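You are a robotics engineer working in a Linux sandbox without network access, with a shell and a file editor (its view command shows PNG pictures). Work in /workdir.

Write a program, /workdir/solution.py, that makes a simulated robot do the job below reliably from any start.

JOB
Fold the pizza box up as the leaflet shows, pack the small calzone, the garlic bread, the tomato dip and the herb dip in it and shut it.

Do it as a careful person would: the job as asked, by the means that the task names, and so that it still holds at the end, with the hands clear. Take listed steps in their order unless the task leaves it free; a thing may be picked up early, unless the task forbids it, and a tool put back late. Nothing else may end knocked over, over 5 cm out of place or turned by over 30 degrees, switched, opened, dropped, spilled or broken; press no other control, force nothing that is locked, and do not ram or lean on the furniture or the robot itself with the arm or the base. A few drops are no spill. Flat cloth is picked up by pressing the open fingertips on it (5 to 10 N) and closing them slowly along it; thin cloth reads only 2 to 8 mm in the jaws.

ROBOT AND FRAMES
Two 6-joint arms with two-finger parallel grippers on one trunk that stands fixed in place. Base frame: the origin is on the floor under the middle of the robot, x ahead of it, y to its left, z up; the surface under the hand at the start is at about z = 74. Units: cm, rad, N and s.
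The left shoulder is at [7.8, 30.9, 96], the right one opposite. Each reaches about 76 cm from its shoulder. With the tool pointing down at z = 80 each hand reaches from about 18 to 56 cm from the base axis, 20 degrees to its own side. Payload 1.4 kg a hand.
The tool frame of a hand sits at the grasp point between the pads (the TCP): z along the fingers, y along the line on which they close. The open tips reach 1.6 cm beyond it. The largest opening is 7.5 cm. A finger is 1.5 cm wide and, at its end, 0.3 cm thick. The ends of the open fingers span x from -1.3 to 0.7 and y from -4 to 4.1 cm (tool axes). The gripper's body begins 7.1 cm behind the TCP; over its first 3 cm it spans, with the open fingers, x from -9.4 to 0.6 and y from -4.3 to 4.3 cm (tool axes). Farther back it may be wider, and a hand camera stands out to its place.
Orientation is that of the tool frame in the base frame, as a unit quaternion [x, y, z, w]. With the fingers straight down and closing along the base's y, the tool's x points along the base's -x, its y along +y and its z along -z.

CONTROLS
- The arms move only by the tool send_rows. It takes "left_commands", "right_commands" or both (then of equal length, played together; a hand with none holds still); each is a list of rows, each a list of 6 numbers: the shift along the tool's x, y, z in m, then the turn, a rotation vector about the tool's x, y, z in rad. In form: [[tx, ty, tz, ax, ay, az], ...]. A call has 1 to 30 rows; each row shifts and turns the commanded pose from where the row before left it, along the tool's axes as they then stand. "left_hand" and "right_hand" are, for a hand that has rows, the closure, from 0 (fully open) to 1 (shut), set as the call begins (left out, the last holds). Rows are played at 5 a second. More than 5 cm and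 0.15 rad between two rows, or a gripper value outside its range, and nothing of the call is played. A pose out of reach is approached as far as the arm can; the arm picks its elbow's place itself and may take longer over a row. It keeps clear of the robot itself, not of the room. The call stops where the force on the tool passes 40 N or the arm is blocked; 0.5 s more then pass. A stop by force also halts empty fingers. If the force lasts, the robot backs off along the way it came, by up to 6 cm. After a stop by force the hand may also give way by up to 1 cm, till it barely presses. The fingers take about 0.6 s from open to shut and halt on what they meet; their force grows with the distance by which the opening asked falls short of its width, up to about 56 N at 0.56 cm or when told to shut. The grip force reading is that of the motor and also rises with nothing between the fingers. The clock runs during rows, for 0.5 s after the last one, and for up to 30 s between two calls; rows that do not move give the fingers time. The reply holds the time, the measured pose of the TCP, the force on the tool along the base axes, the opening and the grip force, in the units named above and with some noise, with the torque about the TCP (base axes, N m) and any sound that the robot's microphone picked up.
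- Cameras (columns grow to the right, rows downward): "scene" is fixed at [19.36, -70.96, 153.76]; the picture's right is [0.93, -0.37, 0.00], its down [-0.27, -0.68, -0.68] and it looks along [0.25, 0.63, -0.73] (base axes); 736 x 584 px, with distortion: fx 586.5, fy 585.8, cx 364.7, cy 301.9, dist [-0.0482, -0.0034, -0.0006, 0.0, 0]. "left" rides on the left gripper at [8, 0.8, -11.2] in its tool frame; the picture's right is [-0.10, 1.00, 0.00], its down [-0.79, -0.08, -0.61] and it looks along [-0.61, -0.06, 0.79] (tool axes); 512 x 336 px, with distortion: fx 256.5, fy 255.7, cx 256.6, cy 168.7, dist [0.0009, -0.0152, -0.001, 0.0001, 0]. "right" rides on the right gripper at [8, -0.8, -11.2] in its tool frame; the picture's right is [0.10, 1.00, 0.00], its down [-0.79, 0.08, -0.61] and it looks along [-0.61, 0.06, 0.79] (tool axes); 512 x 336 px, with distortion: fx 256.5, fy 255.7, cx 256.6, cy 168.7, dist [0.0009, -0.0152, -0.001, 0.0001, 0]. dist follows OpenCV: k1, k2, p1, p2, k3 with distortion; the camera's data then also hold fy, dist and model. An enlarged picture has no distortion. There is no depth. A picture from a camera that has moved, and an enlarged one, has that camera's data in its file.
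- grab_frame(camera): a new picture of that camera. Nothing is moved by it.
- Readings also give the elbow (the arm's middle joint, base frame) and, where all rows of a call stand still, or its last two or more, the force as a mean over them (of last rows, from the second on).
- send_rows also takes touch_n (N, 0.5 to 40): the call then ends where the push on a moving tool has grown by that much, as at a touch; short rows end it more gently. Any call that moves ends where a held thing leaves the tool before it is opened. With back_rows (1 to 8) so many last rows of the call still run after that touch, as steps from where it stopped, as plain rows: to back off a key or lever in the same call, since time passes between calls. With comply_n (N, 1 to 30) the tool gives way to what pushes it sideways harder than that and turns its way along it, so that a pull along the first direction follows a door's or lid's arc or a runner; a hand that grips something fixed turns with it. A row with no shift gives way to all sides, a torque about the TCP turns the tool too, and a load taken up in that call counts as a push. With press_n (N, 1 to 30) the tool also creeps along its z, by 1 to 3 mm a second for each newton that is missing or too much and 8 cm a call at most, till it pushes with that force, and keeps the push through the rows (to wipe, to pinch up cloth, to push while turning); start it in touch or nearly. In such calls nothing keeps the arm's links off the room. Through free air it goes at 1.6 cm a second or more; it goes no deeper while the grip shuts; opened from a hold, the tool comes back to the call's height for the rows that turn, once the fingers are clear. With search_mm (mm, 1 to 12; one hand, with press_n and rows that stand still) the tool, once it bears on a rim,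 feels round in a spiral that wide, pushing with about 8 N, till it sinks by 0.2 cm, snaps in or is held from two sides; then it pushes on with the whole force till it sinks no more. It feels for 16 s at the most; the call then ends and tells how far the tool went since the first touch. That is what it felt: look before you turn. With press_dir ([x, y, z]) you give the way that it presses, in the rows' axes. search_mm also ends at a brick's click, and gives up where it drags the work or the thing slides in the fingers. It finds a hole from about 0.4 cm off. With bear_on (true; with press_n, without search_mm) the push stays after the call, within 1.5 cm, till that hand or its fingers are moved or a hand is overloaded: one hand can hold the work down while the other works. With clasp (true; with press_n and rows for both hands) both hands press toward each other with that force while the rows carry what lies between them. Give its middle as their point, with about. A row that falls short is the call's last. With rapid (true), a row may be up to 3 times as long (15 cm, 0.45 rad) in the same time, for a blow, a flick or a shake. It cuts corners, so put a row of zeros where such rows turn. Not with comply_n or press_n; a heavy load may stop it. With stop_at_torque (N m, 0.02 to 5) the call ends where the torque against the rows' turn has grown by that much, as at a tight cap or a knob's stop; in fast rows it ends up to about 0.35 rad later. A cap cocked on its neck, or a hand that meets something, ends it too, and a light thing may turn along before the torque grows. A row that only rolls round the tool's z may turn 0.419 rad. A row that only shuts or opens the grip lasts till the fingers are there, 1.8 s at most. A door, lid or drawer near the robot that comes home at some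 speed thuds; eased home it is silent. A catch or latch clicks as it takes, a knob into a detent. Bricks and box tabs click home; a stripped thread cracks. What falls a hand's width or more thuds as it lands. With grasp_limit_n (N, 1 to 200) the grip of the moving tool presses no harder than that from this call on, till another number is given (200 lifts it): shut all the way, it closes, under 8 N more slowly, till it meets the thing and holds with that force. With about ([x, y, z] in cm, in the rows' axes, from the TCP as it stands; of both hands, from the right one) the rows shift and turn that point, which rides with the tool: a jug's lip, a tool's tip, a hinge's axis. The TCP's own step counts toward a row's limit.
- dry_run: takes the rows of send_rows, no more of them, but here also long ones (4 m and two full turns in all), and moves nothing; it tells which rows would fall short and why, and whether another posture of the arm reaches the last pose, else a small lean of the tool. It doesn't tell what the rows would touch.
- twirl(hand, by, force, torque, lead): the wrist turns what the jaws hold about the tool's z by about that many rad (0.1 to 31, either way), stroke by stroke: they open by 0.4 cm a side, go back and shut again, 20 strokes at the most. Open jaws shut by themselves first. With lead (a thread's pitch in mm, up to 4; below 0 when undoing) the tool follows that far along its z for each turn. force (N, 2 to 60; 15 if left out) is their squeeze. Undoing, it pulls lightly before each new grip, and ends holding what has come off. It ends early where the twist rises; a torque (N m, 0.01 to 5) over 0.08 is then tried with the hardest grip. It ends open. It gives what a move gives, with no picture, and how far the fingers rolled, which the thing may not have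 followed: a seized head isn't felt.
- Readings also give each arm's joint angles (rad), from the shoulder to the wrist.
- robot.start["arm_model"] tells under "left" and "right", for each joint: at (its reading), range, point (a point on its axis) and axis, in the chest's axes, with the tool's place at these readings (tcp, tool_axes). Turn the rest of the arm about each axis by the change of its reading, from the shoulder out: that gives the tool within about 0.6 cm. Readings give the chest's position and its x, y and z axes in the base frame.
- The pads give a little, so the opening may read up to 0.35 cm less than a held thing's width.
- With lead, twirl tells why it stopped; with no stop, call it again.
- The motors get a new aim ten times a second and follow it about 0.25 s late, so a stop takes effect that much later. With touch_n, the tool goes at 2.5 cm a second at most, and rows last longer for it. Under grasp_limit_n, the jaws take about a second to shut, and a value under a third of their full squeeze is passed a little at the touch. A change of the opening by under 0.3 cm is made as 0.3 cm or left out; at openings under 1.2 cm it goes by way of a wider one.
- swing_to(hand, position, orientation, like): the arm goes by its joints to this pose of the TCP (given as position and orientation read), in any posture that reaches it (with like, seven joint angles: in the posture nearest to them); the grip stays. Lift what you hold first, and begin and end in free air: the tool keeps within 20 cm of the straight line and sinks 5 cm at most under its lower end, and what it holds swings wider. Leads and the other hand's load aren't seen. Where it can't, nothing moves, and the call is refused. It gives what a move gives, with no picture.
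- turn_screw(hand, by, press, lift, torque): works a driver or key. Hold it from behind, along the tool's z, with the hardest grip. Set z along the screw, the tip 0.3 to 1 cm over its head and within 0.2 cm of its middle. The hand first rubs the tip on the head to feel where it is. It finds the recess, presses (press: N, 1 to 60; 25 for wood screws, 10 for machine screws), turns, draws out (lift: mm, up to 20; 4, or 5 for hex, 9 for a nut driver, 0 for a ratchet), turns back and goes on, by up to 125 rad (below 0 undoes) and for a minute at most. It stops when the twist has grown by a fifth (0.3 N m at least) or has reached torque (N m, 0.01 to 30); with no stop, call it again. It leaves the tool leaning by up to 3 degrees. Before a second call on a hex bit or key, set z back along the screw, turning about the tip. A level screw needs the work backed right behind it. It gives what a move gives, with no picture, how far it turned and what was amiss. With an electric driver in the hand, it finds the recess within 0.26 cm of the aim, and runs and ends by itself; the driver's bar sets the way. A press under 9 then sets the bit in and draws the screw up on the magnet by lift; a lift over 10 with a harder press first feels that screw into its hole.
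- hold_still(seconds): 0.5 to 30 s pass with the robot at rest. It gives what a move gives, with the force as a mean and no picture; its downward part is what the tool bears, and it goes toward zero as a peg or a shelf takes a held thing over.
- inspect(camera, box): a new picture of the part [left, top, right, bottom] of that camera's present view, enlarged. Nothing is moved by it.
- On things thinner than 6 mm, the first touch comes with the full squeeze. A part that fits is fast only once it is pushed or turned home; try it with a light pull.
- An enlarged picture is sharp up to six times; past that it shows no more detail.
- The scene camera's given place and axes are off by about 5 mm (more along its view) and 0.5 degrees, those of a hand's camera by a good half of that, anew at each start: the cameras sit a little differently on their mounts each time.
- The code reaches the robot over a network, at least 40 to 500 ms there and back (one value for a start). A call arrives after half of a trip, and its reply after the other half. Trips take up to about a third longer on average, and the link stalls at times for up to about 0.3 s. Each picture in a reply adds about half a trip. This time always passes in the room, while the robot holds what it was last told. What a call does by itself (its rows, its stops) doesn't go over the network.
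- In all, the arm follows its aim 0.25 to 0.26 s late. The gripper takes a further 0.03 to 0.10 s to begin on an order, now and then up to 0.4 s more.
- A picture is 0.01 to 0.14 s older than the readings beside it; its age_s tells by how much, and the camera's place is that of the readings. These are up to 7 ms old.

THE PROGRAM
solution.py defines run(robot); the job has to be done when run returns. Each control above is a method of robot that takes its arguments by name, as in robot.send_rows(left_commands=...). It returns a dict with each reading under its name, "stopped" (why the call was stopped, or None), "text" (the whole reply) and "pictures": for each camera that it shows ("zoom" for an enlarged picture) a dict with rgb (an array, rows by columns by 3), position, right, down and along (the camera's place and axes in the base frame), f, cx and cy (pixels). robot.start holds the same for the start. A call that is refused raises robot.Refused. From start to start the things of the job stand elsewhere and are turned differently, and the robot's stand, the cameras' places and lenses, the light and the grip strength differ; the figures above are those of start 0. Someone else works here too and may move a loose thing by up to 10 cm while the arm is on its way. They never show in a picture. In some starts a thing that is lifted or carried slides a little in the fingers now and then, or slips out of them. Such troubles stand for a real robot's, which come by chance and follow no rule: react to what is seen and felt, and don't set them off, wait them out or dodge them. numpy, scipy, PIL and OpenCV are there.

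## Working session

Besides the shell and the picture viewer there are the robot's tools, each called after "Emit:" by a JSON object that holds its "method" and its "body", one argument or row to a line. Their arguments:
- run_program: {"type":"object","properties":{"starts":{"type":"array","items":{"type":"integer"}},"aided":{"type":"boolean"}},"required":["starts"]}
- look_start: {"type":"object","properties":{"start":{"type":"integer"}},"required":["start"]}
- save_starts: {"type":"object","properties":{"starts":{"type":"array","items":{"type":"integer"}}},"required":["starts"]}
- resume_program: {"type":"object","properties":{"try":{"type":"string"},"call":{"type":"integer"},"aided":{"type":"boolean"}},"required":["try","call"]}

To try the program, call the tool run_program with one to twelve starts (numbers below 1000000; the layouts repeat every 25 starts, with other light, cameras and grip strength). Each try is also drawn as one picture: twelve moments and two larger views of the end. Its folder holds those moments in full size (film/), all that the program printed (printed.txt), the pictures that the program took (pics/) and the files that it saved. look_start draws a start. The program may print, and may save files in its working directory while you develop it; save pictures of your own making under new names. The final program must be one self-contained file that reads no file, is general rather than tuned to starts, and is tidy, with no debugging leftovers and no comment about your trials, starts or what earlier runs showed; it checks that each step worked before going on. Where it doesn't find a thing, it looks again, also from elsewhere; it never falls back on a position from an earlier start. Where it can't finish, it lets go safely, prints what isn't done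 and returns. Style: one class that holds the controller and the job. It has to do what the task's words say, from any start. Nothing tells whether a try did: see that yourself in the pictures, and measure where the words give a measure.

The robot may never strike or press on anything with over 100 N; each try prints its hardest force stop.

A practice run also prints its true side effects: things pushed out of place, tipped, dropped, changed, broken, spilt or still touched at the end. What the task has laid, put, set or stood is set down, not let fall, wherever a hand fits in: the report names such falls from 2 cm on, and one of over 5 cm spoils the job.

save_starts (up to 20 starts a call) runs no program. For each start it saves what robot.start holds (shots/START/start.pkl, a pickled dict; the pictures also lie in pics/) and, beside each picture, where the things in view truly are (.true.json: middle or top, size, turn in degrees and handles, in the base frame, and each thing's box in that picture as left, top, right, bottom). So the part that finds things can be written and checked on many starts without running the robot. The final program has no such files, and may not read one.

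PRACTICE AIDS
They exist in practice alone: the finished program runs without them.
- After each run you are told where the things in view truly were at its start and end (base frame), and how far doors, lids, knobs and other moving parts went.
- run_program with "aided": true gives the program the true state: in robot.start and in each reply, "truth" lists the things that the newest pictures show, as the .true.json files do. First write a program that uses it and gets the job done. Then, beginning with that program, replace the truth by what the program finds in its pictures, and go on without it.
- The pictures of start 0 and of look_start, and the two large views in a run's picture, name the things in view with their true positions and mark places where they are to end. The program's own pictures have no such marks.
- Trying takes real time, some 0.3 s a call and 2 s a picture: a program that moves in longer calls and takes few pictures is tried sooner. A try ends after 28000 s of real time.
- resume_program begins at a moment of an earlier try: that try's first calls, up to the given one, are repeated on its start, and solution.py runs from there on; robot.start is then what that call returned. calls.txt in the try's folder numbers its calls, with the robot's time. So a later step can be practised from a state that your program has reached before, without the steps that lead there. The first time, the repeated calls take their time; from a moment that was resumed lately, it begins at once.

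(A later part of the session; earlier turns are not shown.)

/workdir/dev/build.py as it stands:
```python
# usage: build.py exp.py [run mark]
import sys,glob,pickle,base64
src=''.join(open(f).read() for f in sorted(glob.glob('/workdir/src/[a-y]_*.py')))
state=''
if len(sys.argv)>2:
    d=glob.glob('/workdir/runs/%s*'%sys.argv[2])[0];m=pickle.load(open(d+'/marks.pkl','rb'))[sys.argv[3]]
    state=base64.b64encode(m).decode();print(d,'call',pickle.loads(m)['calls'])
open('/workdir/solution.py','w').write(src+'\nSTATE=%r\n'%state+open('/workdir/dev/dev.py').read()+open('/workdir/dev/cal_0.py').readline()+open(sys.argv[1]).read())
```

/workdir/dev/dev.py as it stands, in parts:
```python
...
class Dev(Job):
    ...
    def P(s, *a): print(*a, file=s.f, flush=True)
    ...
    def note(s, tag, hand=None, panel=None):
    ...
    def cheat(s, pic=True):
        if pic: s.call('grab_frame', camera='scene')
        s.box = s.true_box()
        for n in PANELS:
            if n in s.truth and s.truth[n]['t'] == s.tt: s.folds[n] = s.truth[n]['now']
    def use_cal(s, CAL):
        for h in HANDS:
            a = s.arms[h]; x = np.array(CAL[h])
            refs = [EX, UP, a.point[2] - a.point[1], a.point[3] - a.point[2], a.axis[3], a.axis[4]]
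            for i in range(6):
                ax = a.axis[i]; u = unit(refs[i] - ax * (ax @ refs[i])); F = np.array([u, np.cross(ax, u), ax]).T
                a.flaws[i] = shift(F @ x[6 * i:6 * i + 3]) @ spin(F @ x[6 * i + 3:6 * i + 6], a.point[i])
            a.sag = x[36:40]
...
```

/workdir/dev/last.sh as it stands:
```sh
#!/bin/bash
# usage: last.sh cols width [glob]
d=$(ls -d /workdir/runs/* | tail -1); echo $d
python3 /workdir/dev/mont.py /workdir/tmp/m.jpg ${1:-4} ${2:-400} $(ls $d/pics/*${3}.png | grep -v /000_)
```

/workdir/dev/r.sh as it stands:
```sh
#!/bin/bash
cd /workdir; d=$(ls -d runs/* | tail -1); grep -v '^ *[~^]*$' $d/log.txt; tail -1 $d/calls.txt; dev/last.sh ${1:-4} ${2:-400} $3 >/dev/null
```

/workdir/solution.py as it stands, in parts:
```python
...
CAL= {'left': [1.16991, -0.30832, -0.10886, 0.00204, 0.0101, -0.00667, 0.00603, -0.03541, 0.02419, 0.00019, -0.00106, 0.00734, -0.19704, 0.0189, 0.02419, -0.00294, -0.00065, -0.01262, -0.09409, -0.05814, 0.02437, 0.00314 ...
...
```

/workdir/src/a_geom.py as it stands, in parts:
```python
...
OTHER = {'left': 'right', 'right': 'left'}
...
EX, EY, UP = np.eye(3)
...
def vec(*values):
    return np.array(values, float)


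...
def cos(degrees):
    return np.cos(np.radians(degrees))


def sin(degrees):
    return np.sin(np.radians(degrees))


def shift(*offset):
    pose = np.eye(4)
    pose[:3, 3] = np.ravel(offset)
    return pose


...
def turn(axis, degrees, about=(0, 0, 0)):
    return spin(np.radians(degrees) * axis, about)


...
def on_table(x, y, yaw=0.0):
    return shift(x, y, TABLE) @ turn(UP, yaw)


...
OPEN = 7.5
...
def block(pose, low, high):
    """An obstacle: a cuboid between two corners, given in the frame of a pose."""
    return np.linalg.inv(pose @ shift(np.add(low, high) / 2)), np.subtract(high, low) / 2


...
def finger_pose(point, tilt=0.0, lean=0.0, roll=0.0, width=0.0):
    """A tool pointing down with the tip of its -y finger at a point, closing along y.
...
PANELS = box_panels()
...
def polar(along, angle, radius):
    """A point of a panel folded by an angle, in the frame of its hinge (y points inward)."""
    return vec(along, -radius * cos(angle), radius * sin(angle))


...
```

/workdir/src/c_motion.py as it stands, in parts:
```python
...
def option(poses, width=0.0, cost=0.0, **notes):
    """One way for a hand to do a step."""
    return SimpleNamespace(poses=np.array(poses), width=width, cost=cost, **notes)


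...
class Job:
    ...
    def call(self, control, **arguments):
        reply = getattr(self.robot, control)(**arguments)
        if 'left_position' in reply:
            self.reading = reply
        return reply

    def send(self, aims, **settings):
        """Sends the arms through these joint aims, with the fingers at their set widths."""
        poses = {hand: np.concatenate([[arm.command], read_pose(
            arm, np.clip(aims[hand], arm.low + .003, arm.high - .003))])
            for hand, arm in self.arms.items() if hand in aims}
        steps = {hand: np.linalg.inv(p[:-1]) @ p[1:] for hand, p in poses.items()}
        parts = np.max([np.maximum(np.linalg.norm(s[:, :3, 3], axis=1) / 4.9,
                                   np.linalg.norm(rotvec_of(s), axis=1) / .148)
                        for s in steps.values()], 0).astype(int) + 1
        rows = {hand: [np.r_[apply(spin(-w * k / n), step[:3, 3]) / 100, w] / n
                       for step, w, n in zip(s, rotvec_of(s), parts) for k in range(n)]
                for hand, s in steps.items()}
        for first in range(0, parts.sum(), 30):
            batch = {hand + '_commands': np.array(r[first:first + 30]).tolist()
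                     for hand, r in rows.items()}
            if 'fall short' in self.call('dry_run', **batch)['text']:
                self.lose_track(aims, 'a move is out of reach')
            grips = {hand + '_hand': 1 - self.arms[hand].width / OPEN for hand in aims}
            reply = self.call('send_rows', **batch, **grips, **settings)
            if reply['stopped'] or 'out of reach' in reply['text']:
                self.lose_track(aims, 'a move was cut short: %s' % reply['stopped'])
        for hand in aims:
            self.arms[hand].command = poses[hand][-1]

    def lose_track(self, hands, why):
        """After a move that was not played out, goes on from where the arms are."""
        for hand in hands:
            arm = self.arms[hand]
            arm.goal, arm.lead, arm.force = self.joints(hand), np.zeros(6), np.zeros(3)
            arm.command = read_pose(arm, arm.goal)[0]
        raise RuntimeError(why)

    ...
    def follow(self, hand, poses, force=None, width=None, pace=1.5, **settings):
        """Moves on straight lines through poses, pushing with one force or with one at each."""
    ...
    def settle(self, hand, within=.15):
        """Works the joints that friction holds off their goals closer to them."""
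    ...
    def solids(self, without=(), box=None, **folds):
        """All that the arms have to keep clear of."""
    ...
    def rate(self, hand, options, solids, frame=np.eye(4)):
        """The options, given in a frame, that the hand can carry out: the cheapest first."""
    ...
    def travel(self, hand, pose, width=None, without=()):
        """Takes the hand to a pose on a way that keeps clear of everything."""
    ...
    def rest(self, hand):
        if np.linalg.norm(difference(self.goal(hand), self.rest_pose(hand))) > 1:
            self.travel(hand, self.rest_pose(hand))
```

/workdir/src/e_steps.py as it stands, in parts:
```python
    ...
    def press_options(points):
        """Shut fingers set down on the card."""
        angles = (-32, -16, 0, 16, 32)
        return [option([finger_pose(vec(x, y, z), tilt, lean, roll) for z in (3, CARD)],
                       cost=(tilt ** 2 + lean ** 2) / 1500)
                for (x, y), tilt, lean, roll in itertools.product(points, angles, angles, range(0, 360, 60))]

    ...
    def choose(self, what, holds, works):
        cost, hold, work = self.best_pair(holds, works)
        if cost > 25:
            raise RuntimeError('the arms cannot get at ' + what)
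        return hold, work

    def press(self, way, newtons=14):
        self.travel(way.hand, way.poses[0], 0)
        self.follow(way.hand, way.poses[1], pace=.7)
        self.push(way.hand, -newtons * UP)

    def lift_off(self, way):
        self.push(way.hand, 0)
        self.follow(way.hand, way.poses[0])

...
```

View /workdir/start0/pics/000_scene.png

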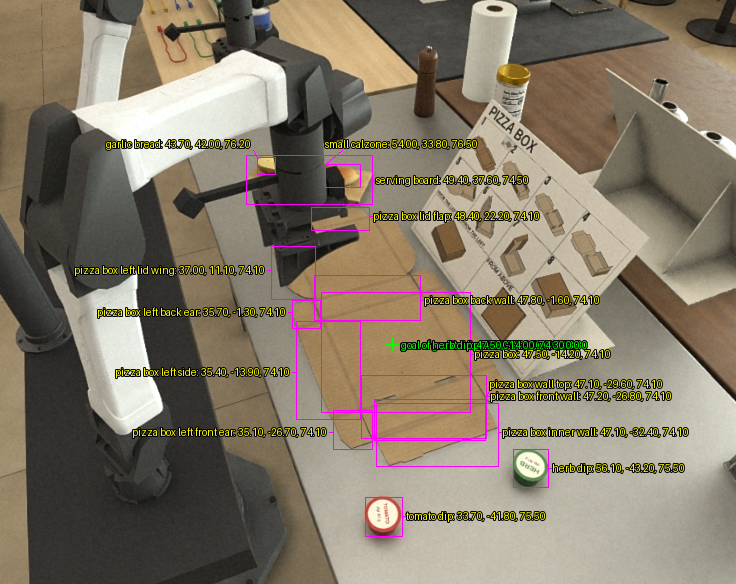

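```bash
cd /workdir && ls runs/* pics tmp | head -150; cat runs/019_start0/log.txt | head -60; cat shots/0/pics/*scene*.true.json | head -c 6000
```

```text
pics:

runs/003_start0:
calls.txt
film
film.png
pics
printed.txt
solution.py

runs/004_start0:
calls.txt
film
film.png
grip.pkl
pics
printed.txt
solution.py
tiles.pkl

runs/005_start0:
cal.pkl
calls.txt
film
film.png
log.pkl
pics
printed.txt
solution.py

runs/005_start25:
cal.pkl
calls.txt
film
film.png
log.pkl
pics
printed.txt
solution.py

runs/006_start0:
calls.txt
film
film.png
log.pkl
log.txt
pics
printed.txt
solution.py

runs/007_start0:
calls.txt
film
film.png
log.pkl
log.txt
pics
printed.txt
solution.py

runs/008_start0:
calls.txt
film
film.png
log.pkl
log.txt
pics
printed.txt
solution.py

runs/009_start0:
calls.txt
film
film.png
log.pkl
log.txt
pics
printed.txt
solution.py

runs/010_start0:
calls.txt
film
film.png
log.pkl
log.txt
pics
printed.txt
solution.py

runs/011_start0:
calls.txt
film
film.png
log.pkl
log.txt
pics
printed.txt
solution.py

runs/012_start0:
calls.txt
film
film.png
log.pkl
log.txt
pics
printed.txt
solution.py

runs/013_start0:
calls.txt
film
film.png
log.pkl
log.txt
pics
printed.txt
solution.py

runs/014_start0:
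calls.txt
film
film.png
log.pkl
log.txt
pics
printed.txt
solution.py

runs/015_start0:
calls.txt
film
film.png
log.pkl
log.txt
pics
printed.txt
solution.py

runs/016_start0:
calls.txt
film
film.png
log.pkl
log.txt
pics
printed.txt
solution.py

carried r [-2.3 -9.9 2.9] e [0.2 0. 0.1] F [3. 1. 1.] w0.20 pb=[43.2, -11.1, 74.2]/-1/0 lfe=1 lbe=1 fr=90 to=1 in=1 rfe=1 rbe=1
left side 14 3.0194394615793207
under l [-10.3 2.2 2.1] e [-0.4 0.2 -0.4] F [-4. 3. 1.] w7.49 z3.4 pb=[43.3, -11.2, 77.4]/-1/13 lbe=3 fr=76 ba=6
down l [-10.4 2.3 1.8] e [-0.6 0.3 -0.7] F [-2. 1. 0.] w7.49 pb=[43.6, -10.9, 74.5]/-1/2 ls=5 lfe=2 lbe=1 fr=91 ba=-2 rfe=2
low l [-9.9 2.6 0.8] e [-0.6 0.6 -0.5] F [-8. 1. 3.] w7.49 pb=[43.6, -10.9, 74.1]/-2/0 ls=12 lfe=1 fr=89 ba=0 rfe=1
up l [-2.9 2. 3.2] e [ 3.2 -0. 1. ] F [-0. 2. 1.] w7.49 pb=[44.1, -11.0, 74.2]/-3/0 ls=0
back l [-11.2 2.2 1.9] e [-0.2 0.2 -0.4] F [ 2. -1. -1.] w7.49
over l [-0.7 3.5 0.9] e [ 2.2 1.5 -1. ] F [-2. 2. 2.] w7.49 pb=[44.1, -11.0, 74.1]/-3/0
free l [-7.7 1.8 7.7] e [ 0. -0.2 -0. ] F [-0. -1. -1.] w7.49
seen
carried r [ -2.5 -10. 2.8] e [-0. 0.1 0.1] F [-1. -0. 1.] w0.20 pb=[37.0, -5.9, 74.2]/32/0
right side 10 2.9145122570783157
under l [9.8 2.3 2.1] e [-0.1 0.3 -0.4] F [ 3. -2. -1.] w7.49 z3.3 pb=[36.8, -6.2, 77.4]/33/13 fr=76 ba=6 rbe=3
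down l [10.1 2.3 2. ] e [ 0.2 0.3 -0.6] F [ 2. -3. -1.] w7.49 pb=[36.2, -6.1, 74.2]/33/0 fr=89 ba=0 rbe=1 rs=2
low l [9.5 2.2 0.9] e [ 0.1 0.2 -0.4] F [ 6. -2. -0.] w7.49 pb=[36.2, -6.1, 74.1]/33/0 rs=3
up l [8.3 2.5 1.6] e [ 2.2 0.5 -0.5] F [11. -2. -1.] w7.49 pb=[35.6, -6.4, 74.3]/36/1 ba=-1 rs=12
back l [11.3 1.9 2.3] e [ 0.3 -0.1 0. ] F [-2. 3. 1.] w7.49 pb=[35.6, -6.5, 74.1]/36/0 fr=88 ba=0 rs=1
over l [-0.3 4.2 0.9] e [-3.2 2.2 -1. ] F [-1. 2. 14.] w7.49
free l [8.1 1.6 7.7] e [ 0.4 -0.4 0.1] F [ 0. -0. -1.] w7.49 pb=[35.6, -6.4, 74.2]/36/0
seen
== sides: call 133, 126 s
let go pb=[41.4, -6.2, 74.2]/10/0 fr=51
plan the left front ear 82 2 hold 0.1 work 1.6 crowd -0.18
flat r [ 6.5 -18.2 0.2] e [-0.5 0.3 -0.1] F [-2. 1. 20.] w0.00 fr=0 to=0 in=0
ear l [-11.6 -7.6 2.4] e [-0. -0.2 -0.1] F [ 0. -0. -2.] w0.00 lfe=0
DRY left hand would fall short: row 4, 5 (row 4: the arm would meet the other arm; short by 0.4 cm and 0.0 rad; no clear posture reaches the last pose from here; it does with the tool turned by [-0.157, -0.192, 0.07] rad about the base axes)
last):
  File "solution.py", line 887, in run
    if step.__name__ not in s.done: step(s); s.mark(step.__name__)
                                    ~~~~^^^
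  File "solution.py", line 911, in ears
    s.fold_ears(); s.rest('left'); s.rest('right'); s.zoom(); s.cheat(False); s.note('seen')
    ~~~~~~~~~~~^^
  File "solution.py", line 788, in fold_ears
    self.follow(work.hand, work.poses[-2:])
    ~~~~~~~~~~~^^^^^^^^^^^^^^^^^^^^^^^^^^^^
  File "solution.py", line 436, in follow
    self.send({hand: self.aims(hand, solve_true(arm, way), pushes)}, **settings)
    ~~~~~~~~~^^^^^^^^^^^^^^^^^^^^^^^^^^^^^^^^^^^^^^^^^^^^^^^^^^^^^^^^^^^^^^^^^^^
  File "solution.py", line 392, in send
    self.lose_track(aims, 'a move is out of reach')
    ~~~~~~~~~~~~~~~^^^^^^^^^^^^^^^^^^^^^^^^^^^^^^^^
  File "solution.py", line 406, in lose_track
    raise RuntimeError(why)
RuntimeError: a move is out of reach

end
{"time_s": 0.0, "things": [{"name": "pizza box", "centre": [47.5, -14.2, 74.1], "size": [19.3, 20.3, 0.3], "yaw": -1.0, "tilt": 0, "foot_top_z": [74.0, 74.3], "box": [321, 292, 470, 412]}, {"name": "small calzone", "centre": [54.0, 33.8, 76.5], "size": [10.4, 5.4, 3.0], "yaw": 142.0, "tilt": 0, "foot_top_z": [75.0, 78.0], "box": [325, 164, 360, 187]}, {"name": "pizza box inside", "top": [47.5, -14.0, 74.3], "size": [16.6, 16.6], "yaw": -1.0}, {"name": "garlic bread", "centre": [43.7, 42.0, 76.2], "size": [10.4, 4.5, 2.4], "yaw": 142.0, "tilt": 0, "foot_top_z": [75.0, 77.4], "box": [257, 157, 275, 174]}, {"name": "tomato dip", "centre": [33.7, -41.8, 75.5], "size": [4.8, 4.7, 2.9], "yaw": -107.0, "tilt": 0, "foot_top_z": [74.0, 76.9], "box": [365, 497, 402, 536]}, {"name": "herb dip", "centre": [56.1, -43.2, 75.5], "size": [4.8, 4.7, 2.9], "yaw": 125.0, "tilt": 0, "foot_top_z": [74.0, 76.9], "box": [513, 449, 548, 487]}, {"name": "serving board", "centre": [49.4, 37.6, 74.5], "size": [11.5, 27.0, 1.0], "yaw": 52.0, "tilt": 0, "foot_top_z":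 [74.0, 75.0], "box": [246, 155, 372, 204]}, {"name": "pizza box left side", "centre": [35.4, -13.9, 74.1], "moves": "turns", "axis": [0.02, 1.0, 0.0], "pivot": [37.9, -14.0, 74.1], "now": 0.0, "shut_open": [90.0, 0.0], "box": [296, 321, 360, 419]}, {"name": "pizza box left front ear", "centre": [35.1, -26.7, 74.1], "handles": [[36.0, -29.0, 74.1]], "moves": "turns", "axis": [-1.0, 0.02, 0.0], "pivot": [35.1, -23.7, 74.1], "now": -0.0, "shut_open": [90.0, 0.0], "box": [333, 410, 372, 449]}, {"name": "pizza box left back ear", "centre": [35.7, -1.3, 74.1], "handles": [[36.7, 0.7, 74.1]], "moves": "turns", "axis": [1.0, -0.02, 0.0], "pivot": [35.6, -4.1, 74.1], "now": 0.0, "shut_open": [90.0, 0.0], "box": [292, 300, 320, 328]}, {"name": "pizza box lid flap", "centre": [48.4, 22.2, 74.1], "handles": [[48.4, 23.4, 74.1]], "moves": "turns", "axis": [1.0, -0.02, 0.0], "pivot": [48.3, 20.1, 74.1], "now": 0.0, "shut_open": [90.0, 0.0], "box": [311, 207, 369, 230]}, {"name": "pizza box front wall", "centre": [47.2, -26.8, 74.1], "moves": "turns", "axis": [-1.0, 0.02, 0.0], "pivot": [47.3, -24.4, 74.1], "now": -0.0, "shut_open": [90.0, 0.0], "box": [361, 375, 486, 438]}, {"name": "pizza box back wall", "centre": [47.8, -1.6, 74.1], "moves": "turns", "axis": [1.0, -0.02, 0.0], "pivot": [47.7, -4.0, 74.1], "now": -0.0, "shut_open": [90.0, 0.0], "box": [314, 275, 420, 320]}, {"name": "pizza box wall top", "centre": [47.1, -29.6, 74.1], "moves": "turns", "axis": [-1.0, 0.02, 0.0], "pivot": [47.1, -29.3, 74.1], "now": -0.0, "shut_open": [90.0, 0.0], "box": [374, 399, 485, 440]}, {"name": "pizza box inner wall", "centre": [47.1, -32.4, 74.1], "handles": [[47.0, -34.0, 74.1]], "moves": "turns", "axis": [-1.0, 0.02, 0.0], "pivot": [47.1, -29.9, 74.1], "now": 0.0, "shut_open": [90.0, 0.0],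 "box": [376, 403, 498, 466]}, {"name": "pizza box left lid wing", "centre": [37.0, 11.1, 74.1], "handles": [[35.6, 12.3, 74.1]], "moves": "turns", "axis": [0.02, 1.0, 0.0], "pivot": [38.9, 10.7, 74.1], "now": 0.0, "shut_open": [90.0, 0.0], "box": [271, 246, 315, 299]}]}
```

```bash
cd /workdir && for r in 016 017; do echo == $r; head -32 runs/${r}_start0/log.txt | cut -c1-190; done; echo; head -60 runs/013_start0/log.txt | cut -c1-200
```

```text
== 016
free [  0.9  -14.64  12.25] F [1.9, 0.2, 0.6] fw=66.0 box [47.5, -14.1, 74.1] -1 0
 wait [  0.9  -14.64  12.25] F [1.7, -0.4, 0.6] fw=66.0
a160 [ 0.26 -7.13  2.71] F [-3.7, -2.5, 7.4] fw=139.9
 back [  0.2  -16.92  11.09] F [1.0, -0.5, -0.8] fw=83.3
 wait [  0.05 -17.12  11.07] F [0.4, -0.8, -1.5] fw=83.3
a160 [ 0.17 -7.09  2.66] F [-2.8, -3.4, 6.5] fw=139.7
 back [  0.23 -16.99  11.05] F [0.3, -0.5, -1.8] fw=83.3
 wait [ -0.07 -17.15  11.03] F [0.0, -0.4, -2.1] fw=83.3
grip [ -0.   -11.67   6.72] F [1.3, -1.9, 4.1] iw=3.6 wt=3.4 fw=73.3
0.2
left off [ -0.09 -11.6    6.71] F [-2.1, -0.4, 8.1] iw=4.2 wt=4.0 fw=71.8 box [47.4, -13.8, 74.2] -1 0
lift 2 [ -0.04 -11.81   9.08] F [-3.0, 0.6, -0.1] iw=0.8 wt=0.8 fw=74.8 bw=1.8 l=1.9 box [47.8, -14.7, 75.6] -1 5
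[('left side', [35.6, -14.4, 75.4]), ('right side', [59.9, -15.0, 75.7]), ('left front ear', [35.3, -27.1, 76.4]), ('left back ear', [36.0, -1.9, 74.4])]
lift 4 [  0.   -11.81  10.95] F [-0.2, 0.9, 0.9] fw=73.1 bw=2.0 l=2.2 box [47.6, -14.9, 77.0] -1 7
[('left side', [35.5, -14.6, 76.8]), ('right side', [59.7, -15.2, 77.1]), ('left front ear', [35.2, -27.3, 78.3]), ('left back ear', [36.0, -1.9, 74.4])]
lift 6 [ -0.08 -11.81  12.96] F [-2.7, 0.0, -0.4] fw=71.6 bw=2.1 l=2.2 box [47.6, -15.1, 78.6] -1 9
[('left side', [35.5, -14.8, 78.4]), ('right side', [59.7, -15.3, 78.7]), ('left front ear', [35.2, -27.4, 80.5]), ('left back ear', [36.0, -1.9, 74.4])]
lift 8 [ -0.08 -11.84  14.92] F [1.0, 0.5, -2.2] fw=69.3 bw=2.1 l=2.1 box [47.6, -15.2, 80.3] -1 12
[('left side', [35.5, -15.0, 80.1]), ('right side', [59.7, -15.4, 80.4]), ('left front ear', [35.3, -27.4, 82.7]), ('left back ear', [36.0, -1.9, 74.4])]
down [ -0.19 -11.89   7.01] F [-0.3, -0.3, 0.4] fw=80.8 box [47.3, -15.0, 74.2] -1 0
drag [ -7.12 -11.96   6.92] F [1.9, -0.4, -0.4] fw=80.5 box [40.6, -14.8, 74.2] -2 0
turn [ -7.09 -11.89   7.  ] F [-3.0, 0.8, -0.4] fw=79.6 box [36.9, -15.1, 74.2] 18 1
turn [ -2.2  -11.83   7.01] F [-3.2, -0.5, -0.9] iw=0.7 wt=0.6 fw=79.3 ls=0.6 lbe=1.2 rbe=1.3 box [38.4, -16.9, 74.3] 37 1
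== 017
== begin: call 4, 6 s
plan the front wall 251 54 hold 0.0 work 0.2 crowd -1.73
planted r [ -2. -18.8 0.6] e [-0. 0. -0.2] F [ 1. -3. 13.] w3.98 pb=[47.5, -14.2, 74.2]/-1/0
at edge r [ -1.9 -18.1 0.8] e [0.1 0.3 0.1] F [ 2. -4. 0.] w4.02
lifted r [ -1.9 -14.5 7.4] e [0.1 0.8 0.1] F [-0. 1. 0.] w4.02 lbe=1 to=1 in=1
upright r [-2. -8.4 3. ] e [-0. 1.8 0.1] F [-1. -0. 1.] w4.02
planted r [ -2.2 -18.9 0.6] e [-0.2 0. -0.2] F [ 1. -3. 11.] w3.98
at edge r [ -2.1 -18.1 0.8] e [-0.1 0.3 0. ] F [ 2. -6. 1.] w4.02
lifted r [ -2.1 -16.9 6.8] e [-0.1 -1.7 -0.5] F [-1. -5. -0.] w4.06 pb=[47.6, -14.1, 74.9]/-1/4 lbe=4 fr=12 ba=4 to=9 in=8
upright r [-2.1 -8.2 3. ] e [-0.1 2. 0.1] F [-1. 0. 1.] w4.02 pb=[47.6, -14.1, 74.2]/-1/0 lfe=1 lbe=1 fr=3 ba=0 to=-1 in=-1 rfe=1
planted r [ -2.2 -18.8 0.6] e [-0.2 0.1 -0.2] F [-0. -1. 11.] w3.98
at edge r [ -2.1 -18. 0.8] e [-0.1 0.4 0. ] F [ 1. -5. 1.] w4.02
lifted r [ -2. -16.5 6.8] e [-0. -1.2 -0.5] F [-1. -5. -1.] w4.02 pb=[47.7, -14.1, 74.6]/-1/3 lbe=2 fr=19 ba=3 to=9 in=8
upright r [-2.2 -9.2 2.9] e [-0.2 1. -0.1] F [-1. -2. 1.] w4.02 pb=[47.7, -14.1, 74.2]/-1/0 lbe=1 fr=74 ba=0 to=5 in=4
pinched r [-2.2 -9.7 2.8] e [-0.2 0.4 -0.1] F [-3. -4. 2.] w0.20 fr=89 to=1 in=1
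== front: call 73, 62 s
carried r [ -2.4 -10. 3. ] e [ 0.2 -0.1 0.1] F [ 3. -1. 3.] w0.20 pb=[41.4, -6.1, 74.1]/14/0 fr=90 rbe=1
left side 22 4.688282156270118
under l [-12.1 0.6 2.3] e [-1.9 0.6 -0.1] F [-8. 14. 22.] w7.49 z2.0 pb=[41.2, -6.0, 76.0]/14/7 lbe=2 fr=82 ba=4
down l [-12.1 0.6 2.2] e [-2. 0.6 -0.1] F [-7. 13. 17.] w7.49 pb=[41.2, -5.9, 74.1]/14/0 lbe=1 fr=89 ba=0
over l [-1.3 1.9 1.9] e [ 1.7 1.9 -1. ] F [-3. 4. 6.] w7.49
free l [-8. -0.4 8.7] e [-0.1 -0.4 0.2] F [ 0. -0. -1.] w7.49
seen
right side 2 4.113067235171734
under l [10.6 7.6 1.8] e [ 0.4 0.1 -0.2] F [ 4. -1. 0.] w7.49 z2.5 pb=[41.2, -5.9, 76.5]/15/9 fr=80 ba=4
down l [10.6 7.6 1.9] e [ 0.4 0.1 -0.1] F [ 5. -2. -0.] w7.49 pb=[40.9, -5.9, 74.2]/15/0 fr=89 ba=0
over l [0.3 8.8 1. ] e [-2.6 1.3 -0.9] F [ 1. 5. 17.] w7.49 pb=[40.0, -6.7, 74.1]/20/0 fr=90 rs=1
free l [8. 7.4 7.9] e [ 0.3 -0.1 0. ] F [ 0. 0. -1.] w7.49 fr=91
seen
== sides: call 130, 115 s

15 3 3
down [ -0.1  -20.97   0.36] F [0.0, -0.5, 0.8]  box [47.5, -14.2, 74.1] -1 0
push [ -0.02 -20.22   0.05] F [-0.1, -3.6, 1.0] 
lift [ -0.06 -19.89   2.37] F [-0.1, -4.4, 0.0] fw=7.9 wt=5.0 iw=4.4
wait [ -0.06 -19.89   2.37] F [0.0, -4.0, -0.5] fw=8.0 wt=5.0 iw=4.4
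back [  0.07 -21.05   6.73] F [0.0, 0.7, -0.6] iw=0.7
15 3 4
down [ -0.12 -20.95   0.24] F [0.9, -0.1, 1.2] iw=0.7
push [ -0.06 -20.23   0.05] F [0.6, -2.4, 3.4] 
lift [ -0.06 -17.3    4.81] F [-0.5, 0.5, -0.2] 
wait [ -0.16 -17.27   4.83] F [-0.2, -0.2, -1.2] 
back [ -0.14 -21.26   6.49] F [0.2, -0.1, -1.8] 
25 3 5
down [ -0.13 -20.84   0.22] F [-0.7, 0.2, -0.2] 
push [ -0.11 -20.66   0.1 ] F [3.7, -5.4, 5.8] 
lift [  0.1  -15.34   6.63] F [0.3, 0.4, -1.4] fw=0.6 wt=1.3 iw=0.9
wait [ -0.03 -15.3    6.67] F [0.1, -0.3, -0.7] fw=0.6 wt=1.3 iw=0.9
back [  0.17 -21.39   7.1 ] F [-3.7, 0.8, 0.0] fw=0.6 wt=1.3 iw=0.9
25 3 5
down [ -0.21 -20.91   0.2 ] F [-0.5, 0.5, 1.3] fw=0.6 wt=1.3 iw=0.9
push [ -0.21 -20.19   0.11] F [0.5, -3.4, 0.6] wt=0.9 iw=0.9
lift [ -0.   -16.87   6.61] F [0.1, -3.3, -0.9] fw=35.5 wt=10.6 iw=9.4
wait [ -0.02 -16.78   6.61] F [0.4, -2.5, 0.3] fw=36.0 wt=10.5 iw=9.3
back [  0.03 -21.45   7.14] F [-3.9, 1.2, 0.8] fw=13.6
```

```bash
cd /workdir && python3 - <<'E'
s=open('src/c_motion.py').read()
s=s.replace("""            if 'fall short' in self.call('dry_run', **batch)['text']:
                self.lose_track(aims, 'a move is out of reach')
""","""            if 'fall short' in self.call('dry_run', **batch)['text']:
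                self.lose_track(aims, 'a move is out of reach')
""")
open('src/c_motion.py','w').write(s)
E
cat > dev/x2.py <<'E'
def begin(s):
    s.use_cal(CAL); s.cheat(False); s.front_hand, s.rear_hand = 'right', 'left'; s.table_edge = 25.5
    s.things['leaflet'] = block(on_table(64.4, -7, -3) @ turn(EY, 20), (0, -22, 0), (3, 22, 35))
    for n, size in (('tomato dip', (2.5, 2.5, 3)), ('herb dip', (2.5, 2.5, 3)), ('small calzone', (5.2, 2.7, 4)), ('garlic bread', (5.2, 2.3, 3.4))):
        t = s.truth[n]; s.things[n] = block(on_table(*t['centre'][:2], t['yaw']), (-size[0], -size[1], 0), size)
    s.rest('left'); s.rest('right')
ANG=(10,25,45,65)
def trial(s, name, hand, points, places, tilt, F, down, length=None, group=None):
    hinge = s.hinge(name); L = length or PANELS[name].length; opts = []
    for along, lean, roll in itertools.product(places, range(-30, 31, 10), (0, 180)):
        low = .55 * abs(sin(lean)) + .4 * sin(tilt)
        way = [vec(along, -L - .4, 3), vec(along, -L - .4, low), vec(along, -L + .15, low)] + [polar(along, a, L - .15) + low * UP for a in ANG]
        opts.append(option([hinge @ finger_pose(p, tilt, lean, roll, OPEN) for p in way], OPEN, lean ** 2 / 300, lean=lean))
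    hold, work = s.choose(name, s.rate(OTHER[hand], s.press_options(points), s.solids(), s.box), s.rate(hand, opts, s.solids(list(PANELS)), s.box))
    s.P('---', name, tilt, F, down, 'lean', work.lean)
    R = (s.box @ hinge)[:3, :3]
    s.rest(hand); s.press(hold, 18)
    s.travel(hand, work.poses[0], OPEN); s.follow(hand, shift(0, 0, .8) @ work.poses[1]); s.settle(hand)
    s.follow(hand, work.poses[1], -down * UP, pace=.3); s.call('grab_frame', camera=hand); s.note('planted', hand)
    s.follow(hand, work.poses[2], R @ (0, F, -down), pace=.15); s.note('edge', hand)
    for a, p in zip(ANG, work.poses[3:]):
        t = min(a * .8, 12 + a * .08) / L
        s.follow(hand, p, R @ (0, F * cos(a) + t * sin(a), -F * sin(a) + t * cos(a)), pace=1); s.note('a%d' % a, hand)
    s.follow(hand, shift(0, 0, 4) @ work.poses[-1], 0); s.note('free', hand); s.lift_off(hold); s.cheat()
def t1(s): trial(s, 'left side', 'left', [(0, -7), (4, -7)], (0, 4), 6, 10, 4)
def t2(s): trial(s, 'left wing', 'left', [(0, 17), (4, 17), (-4, 17)], (-5, 0, 5), 12, 10, 4)
def t3(s): trial(s, 'flap', 'left', [(0, 20), (4, 20), (-4, 20)], (-5, 0, 5), 6, 7, 3)
def t4(s): trial(s, 'front', 'right', [(0, 3), (4, 3), (-4, 3)], (-2, 0, 2), 6, 7, 3, 10.22)
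STEPS = [begin, t1, t2, t3, t4]
E
python3 dev/build.py dev/x2.py
```

```text
(no output)
```

Emit:
{"method": "run_program", "body": {
  "starts": [0],
  "aided": true
}}

```text
start 0: the program ran to its end; ended at 28 s after 30 calls; force stops 0; side effects: pz box is still touched; picture: runs/020_start0/film.png
truly, at the start (base frame, cm): pizza box middle [47.5, -14.2, 74.1], turned -1.0 degrees; small calzone middle [54.0, 33.8, 76.5], turned 142.0 degrees; pizza box inside top [47.5, -14.0, 74.3], turned -1.0 degrees; garlic bread middle [43.7, 42.0, 76.2], turned 142.0 degrees; tomato dip middle [33.7, -41.8, 75.5], turned -107.0 degrees; herb dip middle [56.1, -43.2, 75.5], turned 125.0 degrees; serving board middle [49.4, 37.6, 74.5], turned 52.0 degrees; pizza box left side middle [35.4, -13.9, 74.1], turned to 0.0 degrees (shut 90.0, open 0.0); pizza box left front ear middle [35.1, -26.7, 74.1], turned to -0.0 degrees (shut 90.0, open 0.0); pizza box left back ear middle [35.7, -1.3, 74.1], turned to 0.0 degrees (shut 90.0, open 0.0); pizza box lid flap middle [48.4, 22.2, 74.1], turned to 0.0 degrees (shut 90.0, open 0.0); pizza box front wall middle [47.2, -26.8, 74.1], turned to -0.0 degrees (shut 90.0, open 0.0); pizza box back wall middle [47.8, -1.6, 74.1], turned to -0.0 degrees (shut 90.0, open 0.0); pizza box wall top middle [47.1, -29.6, 74.1], turned to -0.0 degrees (shut 90.0, open 0.0); pizza box inner wall middle [47.1, -32.4, 74.1], turned to 0.0 degrees (shut 90.0, open 0.0); pizza box left lid wing middle [37.0, 11.1, 74.1], turned to 0.0 degrees (shut 90.0, open 0.0)
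truly, at the end (base frame, cm): pizza box middle [48.4, -14.0, 74.1], turned -5.0 degrees; small calzone middle [54.0, 33.8, 76.5], turned 142.0 degrees; pizza box inside top [48.4, -13.8, 74.3], turned -5.0 degrees; garlic bread middle [43.7, 42.0, 76.2], turned 142.0 degrees; tomato dip middle [33.7, -41.8, 75.5], turned -107.0 degrees; herb dip middle [56.1, -43.2, 75.5], turned 125.0 degrees; pizza box left side middle [36.3, -13.0, 74.2], turned to 0.6 degrees (shut 90.0, open 0.0); pizza box front wall middle [47.4, -26.5, 74.2], turned to 0.0 degrees (shut 90.0, open 0.0); pizza box wall top middle [47.2, -29.3, 74.2], turned to -0.0 degrees (shut 90.0, open 0.0); pizza box right front ear middle [59.5, -27.6, 74.2], turned to 0.0 degrees (shut 90.0, open 0.0); pizza box inner wall middle [47.0, -32.1, 74.2], turned to -0.0 degrees (shut 90.0, open 0.0); pizza box right side middle [60.5, -14.9, 74.2], turned to 0.0 degrees (shut 90.0, open 0.0); pizza box left back ear middle [37.4, -0.5, 74.2], turned to 0.0 degrees (shut 90.0, open 0.0); pizza box left front ear middle [35.3, -25.7, 74.2], turned to 0.0 degrees (shut 90.0, open 0.0); pizza box back wall middle [49.4, -1.4, 74.2], turned to 0.0 degrees (shut 90.0, open 0.0); pizza box left lid wing middle [39.3, 11.9, 74.2], turned to 0.0 degrees (shut 90.0, open 0.0)
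truly, parts that move: pizza box left side turns from 90 (shut) to 0 (open) degrees: 0 at the start, 0 to 0.6 on the way, 0.6 at the end; pizza box left front ear turns from 90 (shut) to 0 (open) degrees: -0 at the start, -0 to -0 on the way, 0 at the end; pizza box left back ear turns from 90 (shut) to 0 (open) degrees: 0 at the start, 0 to 0 on the way, 0 at the end; pizza box lid flap turns from 90 (shut) to 0 (open) degrees: 0 at the start, 0 to 0 on the way, 0 at the end; pizza box front wall turns from 90 (shut) to 0 (open) degrees: -0 at the start, -0 to -0 on the way, 0 at the end; pizza box back wall turns from 90 (shut) to 0 (open) degrees: -0 at the start, -0 to -0 on the way, 0 at the end; pizza box wall top turns from 90 (shut) to 0 (open) degrees: -0 at the start, -0 to -0 on the way, -0 at the end; pizza box inner wall turns from 90 (shut) to 0 (open) degrees: 0 at the start, 0 to 0 on the way, -0 at the end
```

```bash
cd /workdir && dev/r.sh
```

```text
== begin: call 4, 6 s
plan left side 106 3 hold 0.7 work 1.9 crowd -0.09
--- left side 6 10 4 lean -20
planted l [-11.7 0.3 0.5] e [-0.5 0.3 -0.3] F [-0. -0. 5.] w7.49 pb=[47.5, -14.2, 74.1]/-1/0
edge l [-10.3 0.9 0.5] e [ 0.3 0.9 -0.2] F [-11. 3. 5.] w7.49
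a10 l [-9.9 1. 0.9] e [ 0.6 1. -0.6] F [-9. 2. -1.] w7.49 pb=[47.7, -14.2, 74.1]/-2/0
!! 29 stops so far 1
!! 29 stopped in row 2 (left hand) the arm was blocked; the commanded pose is now the measured one
  File "solution.py", line 915, in trial
    s.follow(hand, p, R @ (0, F * cos(a) + t * sin(a), -F * sin(a) + t * cos(a)), pace=1); s.note('a%d' % a, hand)
  File "solution.py", line 436, in follow
    self.send({hand: self.aims(hand, solve_true(arm, way), pushes)}, **settings)
  File "solution.py", line 396, in send
    self.lose_track(aims, 'a move was cut short: %s' % reply['stopped'])
  File "solution.py", line 406, in lose_track
    raise RuntimeError(why)
RuntimeError: a move was cut short: stopped in row 2 (left hand): the arm was blocked; the commanded pose is now the measured one
end pb=[48.4, -14.0, 74.1]/-5/0 ls=1
30 27.8 s grab_frame
```

```bash
cd /workdir && python3 - <<'E'
s=open('dev/x2.py').read()
b=s[:s.index('ANG=')]
open('dev/begin.py','w').write(b)
open('dev/x3.py','w').write(b+'''
def hold(s):
    h = s.rate('left', s.press_options([(0, 4)]), s.solids(), s.box)[0]; s.press(h, 14); s.hold = h
def series(s):
    hand='right'; hinge = s.box @ s.hinge('front'); R = hinge[:3, :3]; L = 10.22
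    first = True
    for tilt, F, down, along in [(t, F, d, a) for a in (0, 1.5) for t, F, d in ((4, 5, 3), (10, 5, 3), (18, 5, 3), (4, 5, 0), (10, 5, 0), (18, 5, 0))]:
        P = lambda y, z: hinge @ finger_pose(vec(along, y - L, z), tilt, 0, 0, OPEN)
        if first: s.travel(hand, P(-.5, 3), OPEN)
        s.follow(hand, P(-.5, .9), 0); s.settle(hand)
        s.follow(hand, P(-.5, 0), -down * UP, pace=.3)
        if first: s.call('inspect', camera=hand, box=[60, 120, 260, 300]); first = False
        s.note('-- %d %d %d' % (tilt, F, down), hand)
        s.follow(hand, P(0, 0), R @ (0, F, -down), pace=.15); s.note('edge', hand)
        s.follow(hand, P(.3, 2.5), R @ (0, F, 0), pace=.7); s.note('up', hand)
        s.follow(hand, [P(.3, 2.5), P(-1.5, 2.5)], 0); s.note('')
        s.follow(hand, [P(1, 2), P(1, 0), P(1, 2)], 0)
STEPS = [begin, hold, series]
''')
E
python3 dev/build.py dev/x3.py
```

```text
(no output)
```

Emit:
{"method": "run_program", "body": {
  "starts": [0],
  "aided": true
}}

```text
start 0: the program ran to its end; ended at 168 s after 223 calls; force stops 0; side effects: pz box is still touched; picture: runs/021_start0/film.png
truly, at the start (base frame, cm): pizza box middle [47.5, -14.2, 74.1], turned -1.0 degrees; small calzone middle [54.0, 33.8, 76.5], turned 142.0 degrees; pizza box inside top [47.5, -14.0, 74.3], turned -1.0 degrees; garlic bread middle [43.7, 42.0, 76.2], turned 142.0 degrees; tomato dip middle [33.7, -41.8, 75.5], turned -107.0 degrees; herb dip middle [56.1, -43.2, 75.5], turned 125.0 degrees; serving board middle [49.4, 37.6, 74.5], turned 52.0 degrees; pizza box left side middle [35.4, -13.9, 74.1], turned to 0.0 degrees (shut 90.0, open 0.0); pizza box left front ear middle [35.1, -26.7, 74.1], turned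 to -0.0 degrees (shut 90.0, open 0.0); pizza box left back ear middle [35.7, -1.3, 74.1], turned to 0.0 degrees (shut 90.0, open 0.0); pizza box lid flap middle [48.4, 22.2, 74.1], turned to 0.0 degrees (shut 90.0, open 0.0); pizza box front wall middle [47.2, -26.8, 74.1], turned to -0.0 degrees (shut 90.0, open 0.0); pizza box back wall middle [47.8, -1.6, 74.1], turned to -0.0 degrees (shut 90.0, open 0.0); pizza box wall top middle [47.1, -29.6, 74.1], turned to -0.0 degrees (shut 90.0, open 0.0); pizza box inner wall middle [47.1, -32.4, 74.1], turned to 0.0 degrees (shut 90.0, open 0.0); pizza box left lid wing middle [37.0, 11.1, 74.1], turned to 0.0 degrees (shut 90.0, open 0.0)
truly, at the end (base frame, cm): pizza box middle [47.7, -13.7, 74.1], turned -1.0 degrees; small calzone middle [54.0, 33.8, 76.5], turned 142.0 degrees; pizza box inside top [47.7, -13.5, 74.3], turned -1.0 degrees; garlic bread middle [43.7, 42.0, 76.2], turned 142.0 degrees; tomato dip middle [33.7, -41.8, 75.5], turned -107.0 degrees; herb dip middle [56.1, -43.2, 75.5], turned 125.0 degrees; pizza box wall top middle [47.3, -29.1, 74.2], turned to 0.6 degrees (shut 90.0, open 0.0); pizza box inner wall middle [47.3, -31.9, 74.2], turned to 0.8 degrees (shut 90.0, open 0.0); pizza box front wall middle [47.4, -26.3, 74.2], turned to 0.0 degrees (shut 90.0, open 0.0); pizza box back wall middle [48.0, -1.1, 74.1], turned to 0.0 degrees (shut 90.0, open 0.0); pizza box right front ear middle [59.5, -26.7, 74.2], turned to 0.0 degrees (shut 90.0, open 0.0); pizza box left side middle [35.6, -13.4, 74.2], turned to 0.0 degrees (shut 90.0, open 0.0); pizza box right side middle [59.8, -14.0, 74.2], turned to 0.0 degrees (shut 90.0, open 0.0); pizza box left front ear middle [35.3, -26.2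, 74.2], turned to 0.0 degrees (shut 90.0, open 0.0); pizza box right back ear middle [60.1, -1.4, 74.2], turned to 0.0 degrees (shut 90.0, open 0.0); pizza box lid middle [48.2, 11.0, 74.1], turned to -0.0 degrees (shut 90.0, open 0.0)
truly, parts that move: pizza box left side turns from 90 (shut) to 0 (open) degrees: 0 at the start, 0 to 0 on the way, 0 at the end; pizza box left front ear turns from 90 (shut) to 0 (open) degrees: -0 at the start, -0 to -0 on the way, 0 at the end; pizza box left back ear turns from 90 (shut) to 0 (open) degrees: 0 at the start, 0 to 0 on the way, 0 at the end; pizza box lid flap turns from 90 (shut) to 0 (open) degrees: 0 at the start, 0 to 0 on the way, 0 at the end; pizza box front wall turns from 90 (shut) to 0 (open) degrees: -0 at the start, -0 to 8 on the way, 0 at the end; pizza box back wall turns from 90 (shut) to 0 (open) degrees: -0 at the start, -0 to -0 on the way, 0 at the end; pizza box wall top turns from 90 (shut) to 0 (open) degrees: -0 at the start, -0 to 4.8 on the way, 0.6 at the end; pizza box inner wall turns from 90 (shut) to 0 (open) degrees: 0 at the start, 0 to 4.1 on the way, 0.8 at the end
```

```bash
cd /workdir && dev/r.sh; ls runs/021_start0/pics
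```

```text
== begin: call 4, 6 s
== hold: call 10, 14 s
-- 4 5 3 r [ -0.3 -17.2 0.2] e [-0.3 -0.1 -0.2] F [0. 0. 9.] w7.49 pb=[47.5, -14.2, 74.1]/-1/0
edge r [ -0.2 -16.8 0.2] e [-0.2 -0.1 -0.2] F [-0. -6. 6.] w7.49
up r [ -0.2 -16. 2.5] e [-0.2 0.4 -0.4] F [ 0. -4. -1.] w7.49 pb=[47.5, -14.1, 74.1]/-1/0 fr=7 to=4 in=4
 fr=0 to=1 in=1
-- 10 5 3 r [ -0.4 -17.2 0.5] e [-0.4 -0. -0.3] F [ 1. -2. 9.] w7.49
edge r [ -0.3 -17.1 0.6] e [-0.3 -0.4 -0.1] F [ 1. -6. 7.] w7.49
up r [ -0.3 -15.9 2.9] e [-0.3 0.6 -0.4] F [-0. -4. -2.] w7.49 pb=[47.6, -14.1, 74.1]/-1/0 fr=8 to=5 in=4
 fr=0 to=1 in=1
-- 18 5 3 r [ -0.1 -17.4 1.1] e [-0.1 -0.1 -0.2] F [ 1. -2. 12.] w7.49 pb=[47.6, -14.0, 74.1]/-1/0
edge r [ 0. -16.6 1.3] e [ 0. 0.2 -0. ] F [ 2. -5. 4.] w7.49
up r [ -0.1 -16. 3.5] e [-0.1 0.5 -0.3] F [ 1. -5. -2.] w7.49 fr=8 to=5 in=4
 fr=0 to=1 in=1
-- 4 5 0 r [ -0.2 -17. 0.3] e [-0.2 0.2 -0.1] F [ 0. -0. 1.] w7.49
edge r [ -0.2 -16.1 0.3] e [-0.2 0.6 -0.1] F [ 2. -5. 5.] w7.49 to=0
up r [ -0.3 -15.9 2.3] e [-0.3 0.5 -0.6] F [ 0. -3. -1.] w7.49 fr=8 to=4 in=4
 fr=0 to=1 in=1
-- 10 5 0 r [ -0.1 -17.2 0.7] e [-0.1 0. -0.1] F [-1. 0. 1.] w7.49
edge r [ -0.1 -16.7 0.7] e [-0.1 -0. -0.1] F [ 0. -5. 5.] w7.49
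up r [ -0.2 -15.9 2.8] e [-0.2 0.5 -0.5] F [ 0. -4. -0.] w7.49 fr=8 to=5 in=4
 fr=0 to=1 in=1
-- 18 5 0 r [ -0.2 -17.4 1.2] e [-0.2 -0. -0.1] F [-0. -2. 1.] w7.49
edge r [ -0.1 -16.2 1.4] e [-0.1 0.7 0.1] F [ 2. -7. 1.] w7.49 to=0 in=0
up r [ -0.1 -16. 3.4] e [-0.1 0.6 -0.4] F [-0. -4. -1.] w7.49 fr=7 to=4 in=4
 fr=0 to=1 in=1
-- 4 5 3 r [ 1.4 -17.3 0.1] e [-0.1 -0.1 -0.3] F [-1. 1. 9.] w7.49
edge r [ 1.4 -16.8 0.2] e [-0.1 -0.2 -0.2] F [ 0. -5. 6.] w7.49
up r [ 1.4 -15.7 2.4] e [-0.1 0.7 -0.5] F [ 0. -4. -1.] w7.49 pb=[47.6, -13.9, 74.1]/-1/0 fr=8 to=4 in=4
 fr=0 to=1 in=1
-- 10 5 3 r [ 1.3 -17.1 0.6] e [-0.2 0.1 -0.2] F [ 1. -1. 10.] w7.49
edge r [ 1.4 -16.8 0.7] e [-0.1 -0.1 -0.1] F [ 3. -6. 7.] w7.49
up r [ 1.3 -15.7 2.9] e [-0.2 0.7 -0.4] F [ 0. -4. -1.] w7.49 pb=[47.6, -13.8, 74.1]/-1/0 fr=8 to=4 in=4
 fr=0 to=1 in=1
-- 18 5 3 r [ 1.4 -17.4 1.1] e [-0.1 -0. -0.2] F [-1. -3. 10.] w7.49
edge r [ 1.5 -16. 1.2] e [-0. 0.9 -0.1] F [ 2. -3. 5.] w7.49
up r [ 1.5 -15.7 3.3] e [-0. 0.8 -0.5] F [-0. -3. -1.] w7.49 fr=8 to=4 in=4
 fr=0 to=1 in=1
-- 4 5 0 r [ 1.3 -17.1 0.2] e [-0.2 0.1 -0.2] F [0. 1. 0.] w7.49 pb=[47.7, -13.8, 74.1]/-1/0
edge r [ 1.4 -16.5 0.2] e [-0.1 0.2 -0.2] F [ 1. -4. 4.] w7.49
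up r [ 1.2 -15.5 2.3] e [-0.3 0.8 -0.6] F [ 1. -2. -1.] w7.49 pb=[47.7, -13.7, 74.1]/-1/0 fr=8 to=4 in=3
 fr=0 to=1 in=1
-- 10 5 0 r [ 1.3 -17.2 0.6] e [-0.2 0. -0.2] F [-1. -1. 5.] w7.49
edge r [ 1.3 -16. 0.7] e [-0.2 0.7 -0.1] F [ 1. -4. -0.] w7.49
up r [ 1.3 -15.6 2.7] e [-0.2 0.8 -0.5] F [ 0. -4. -1.] w7.49 fr=8 to=4 in=4
 fr=0 to=1 in=1
-- 18 5 0 r [ 1.3 -17.3 1.2] e [-0.2 0. -0.1] F [ 0. -1. 4.] w7.49
edge r [ 1.5 -15.9 1.4] e [-0. 0.9 0.1] F [ 3. -5. 2.] w7.49
up r [ 1.3 -15.7 3.4] e [-0.2 0.8 -0.4] F [ 0. -3. -1.] w7.49 fr=7 to=4 in=4
 fr=0 to=1 in=1
== series: call 223, 168 s
223 168.3 s send_rows
000_left.json
000_left.png
000_right.json
000_right.png
000_scene.json
000_scene.png
027_zoom.json
027_zoom.png
```

View /workdir/runs/021_start0/pics/027_zoom.png

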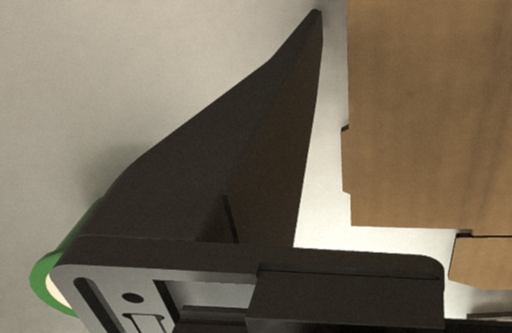

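```bash
cd /workdir
cat dev/poses.json; ls tmp
```

```text
blank.jpg
leaf.jpg
m.jpg
```

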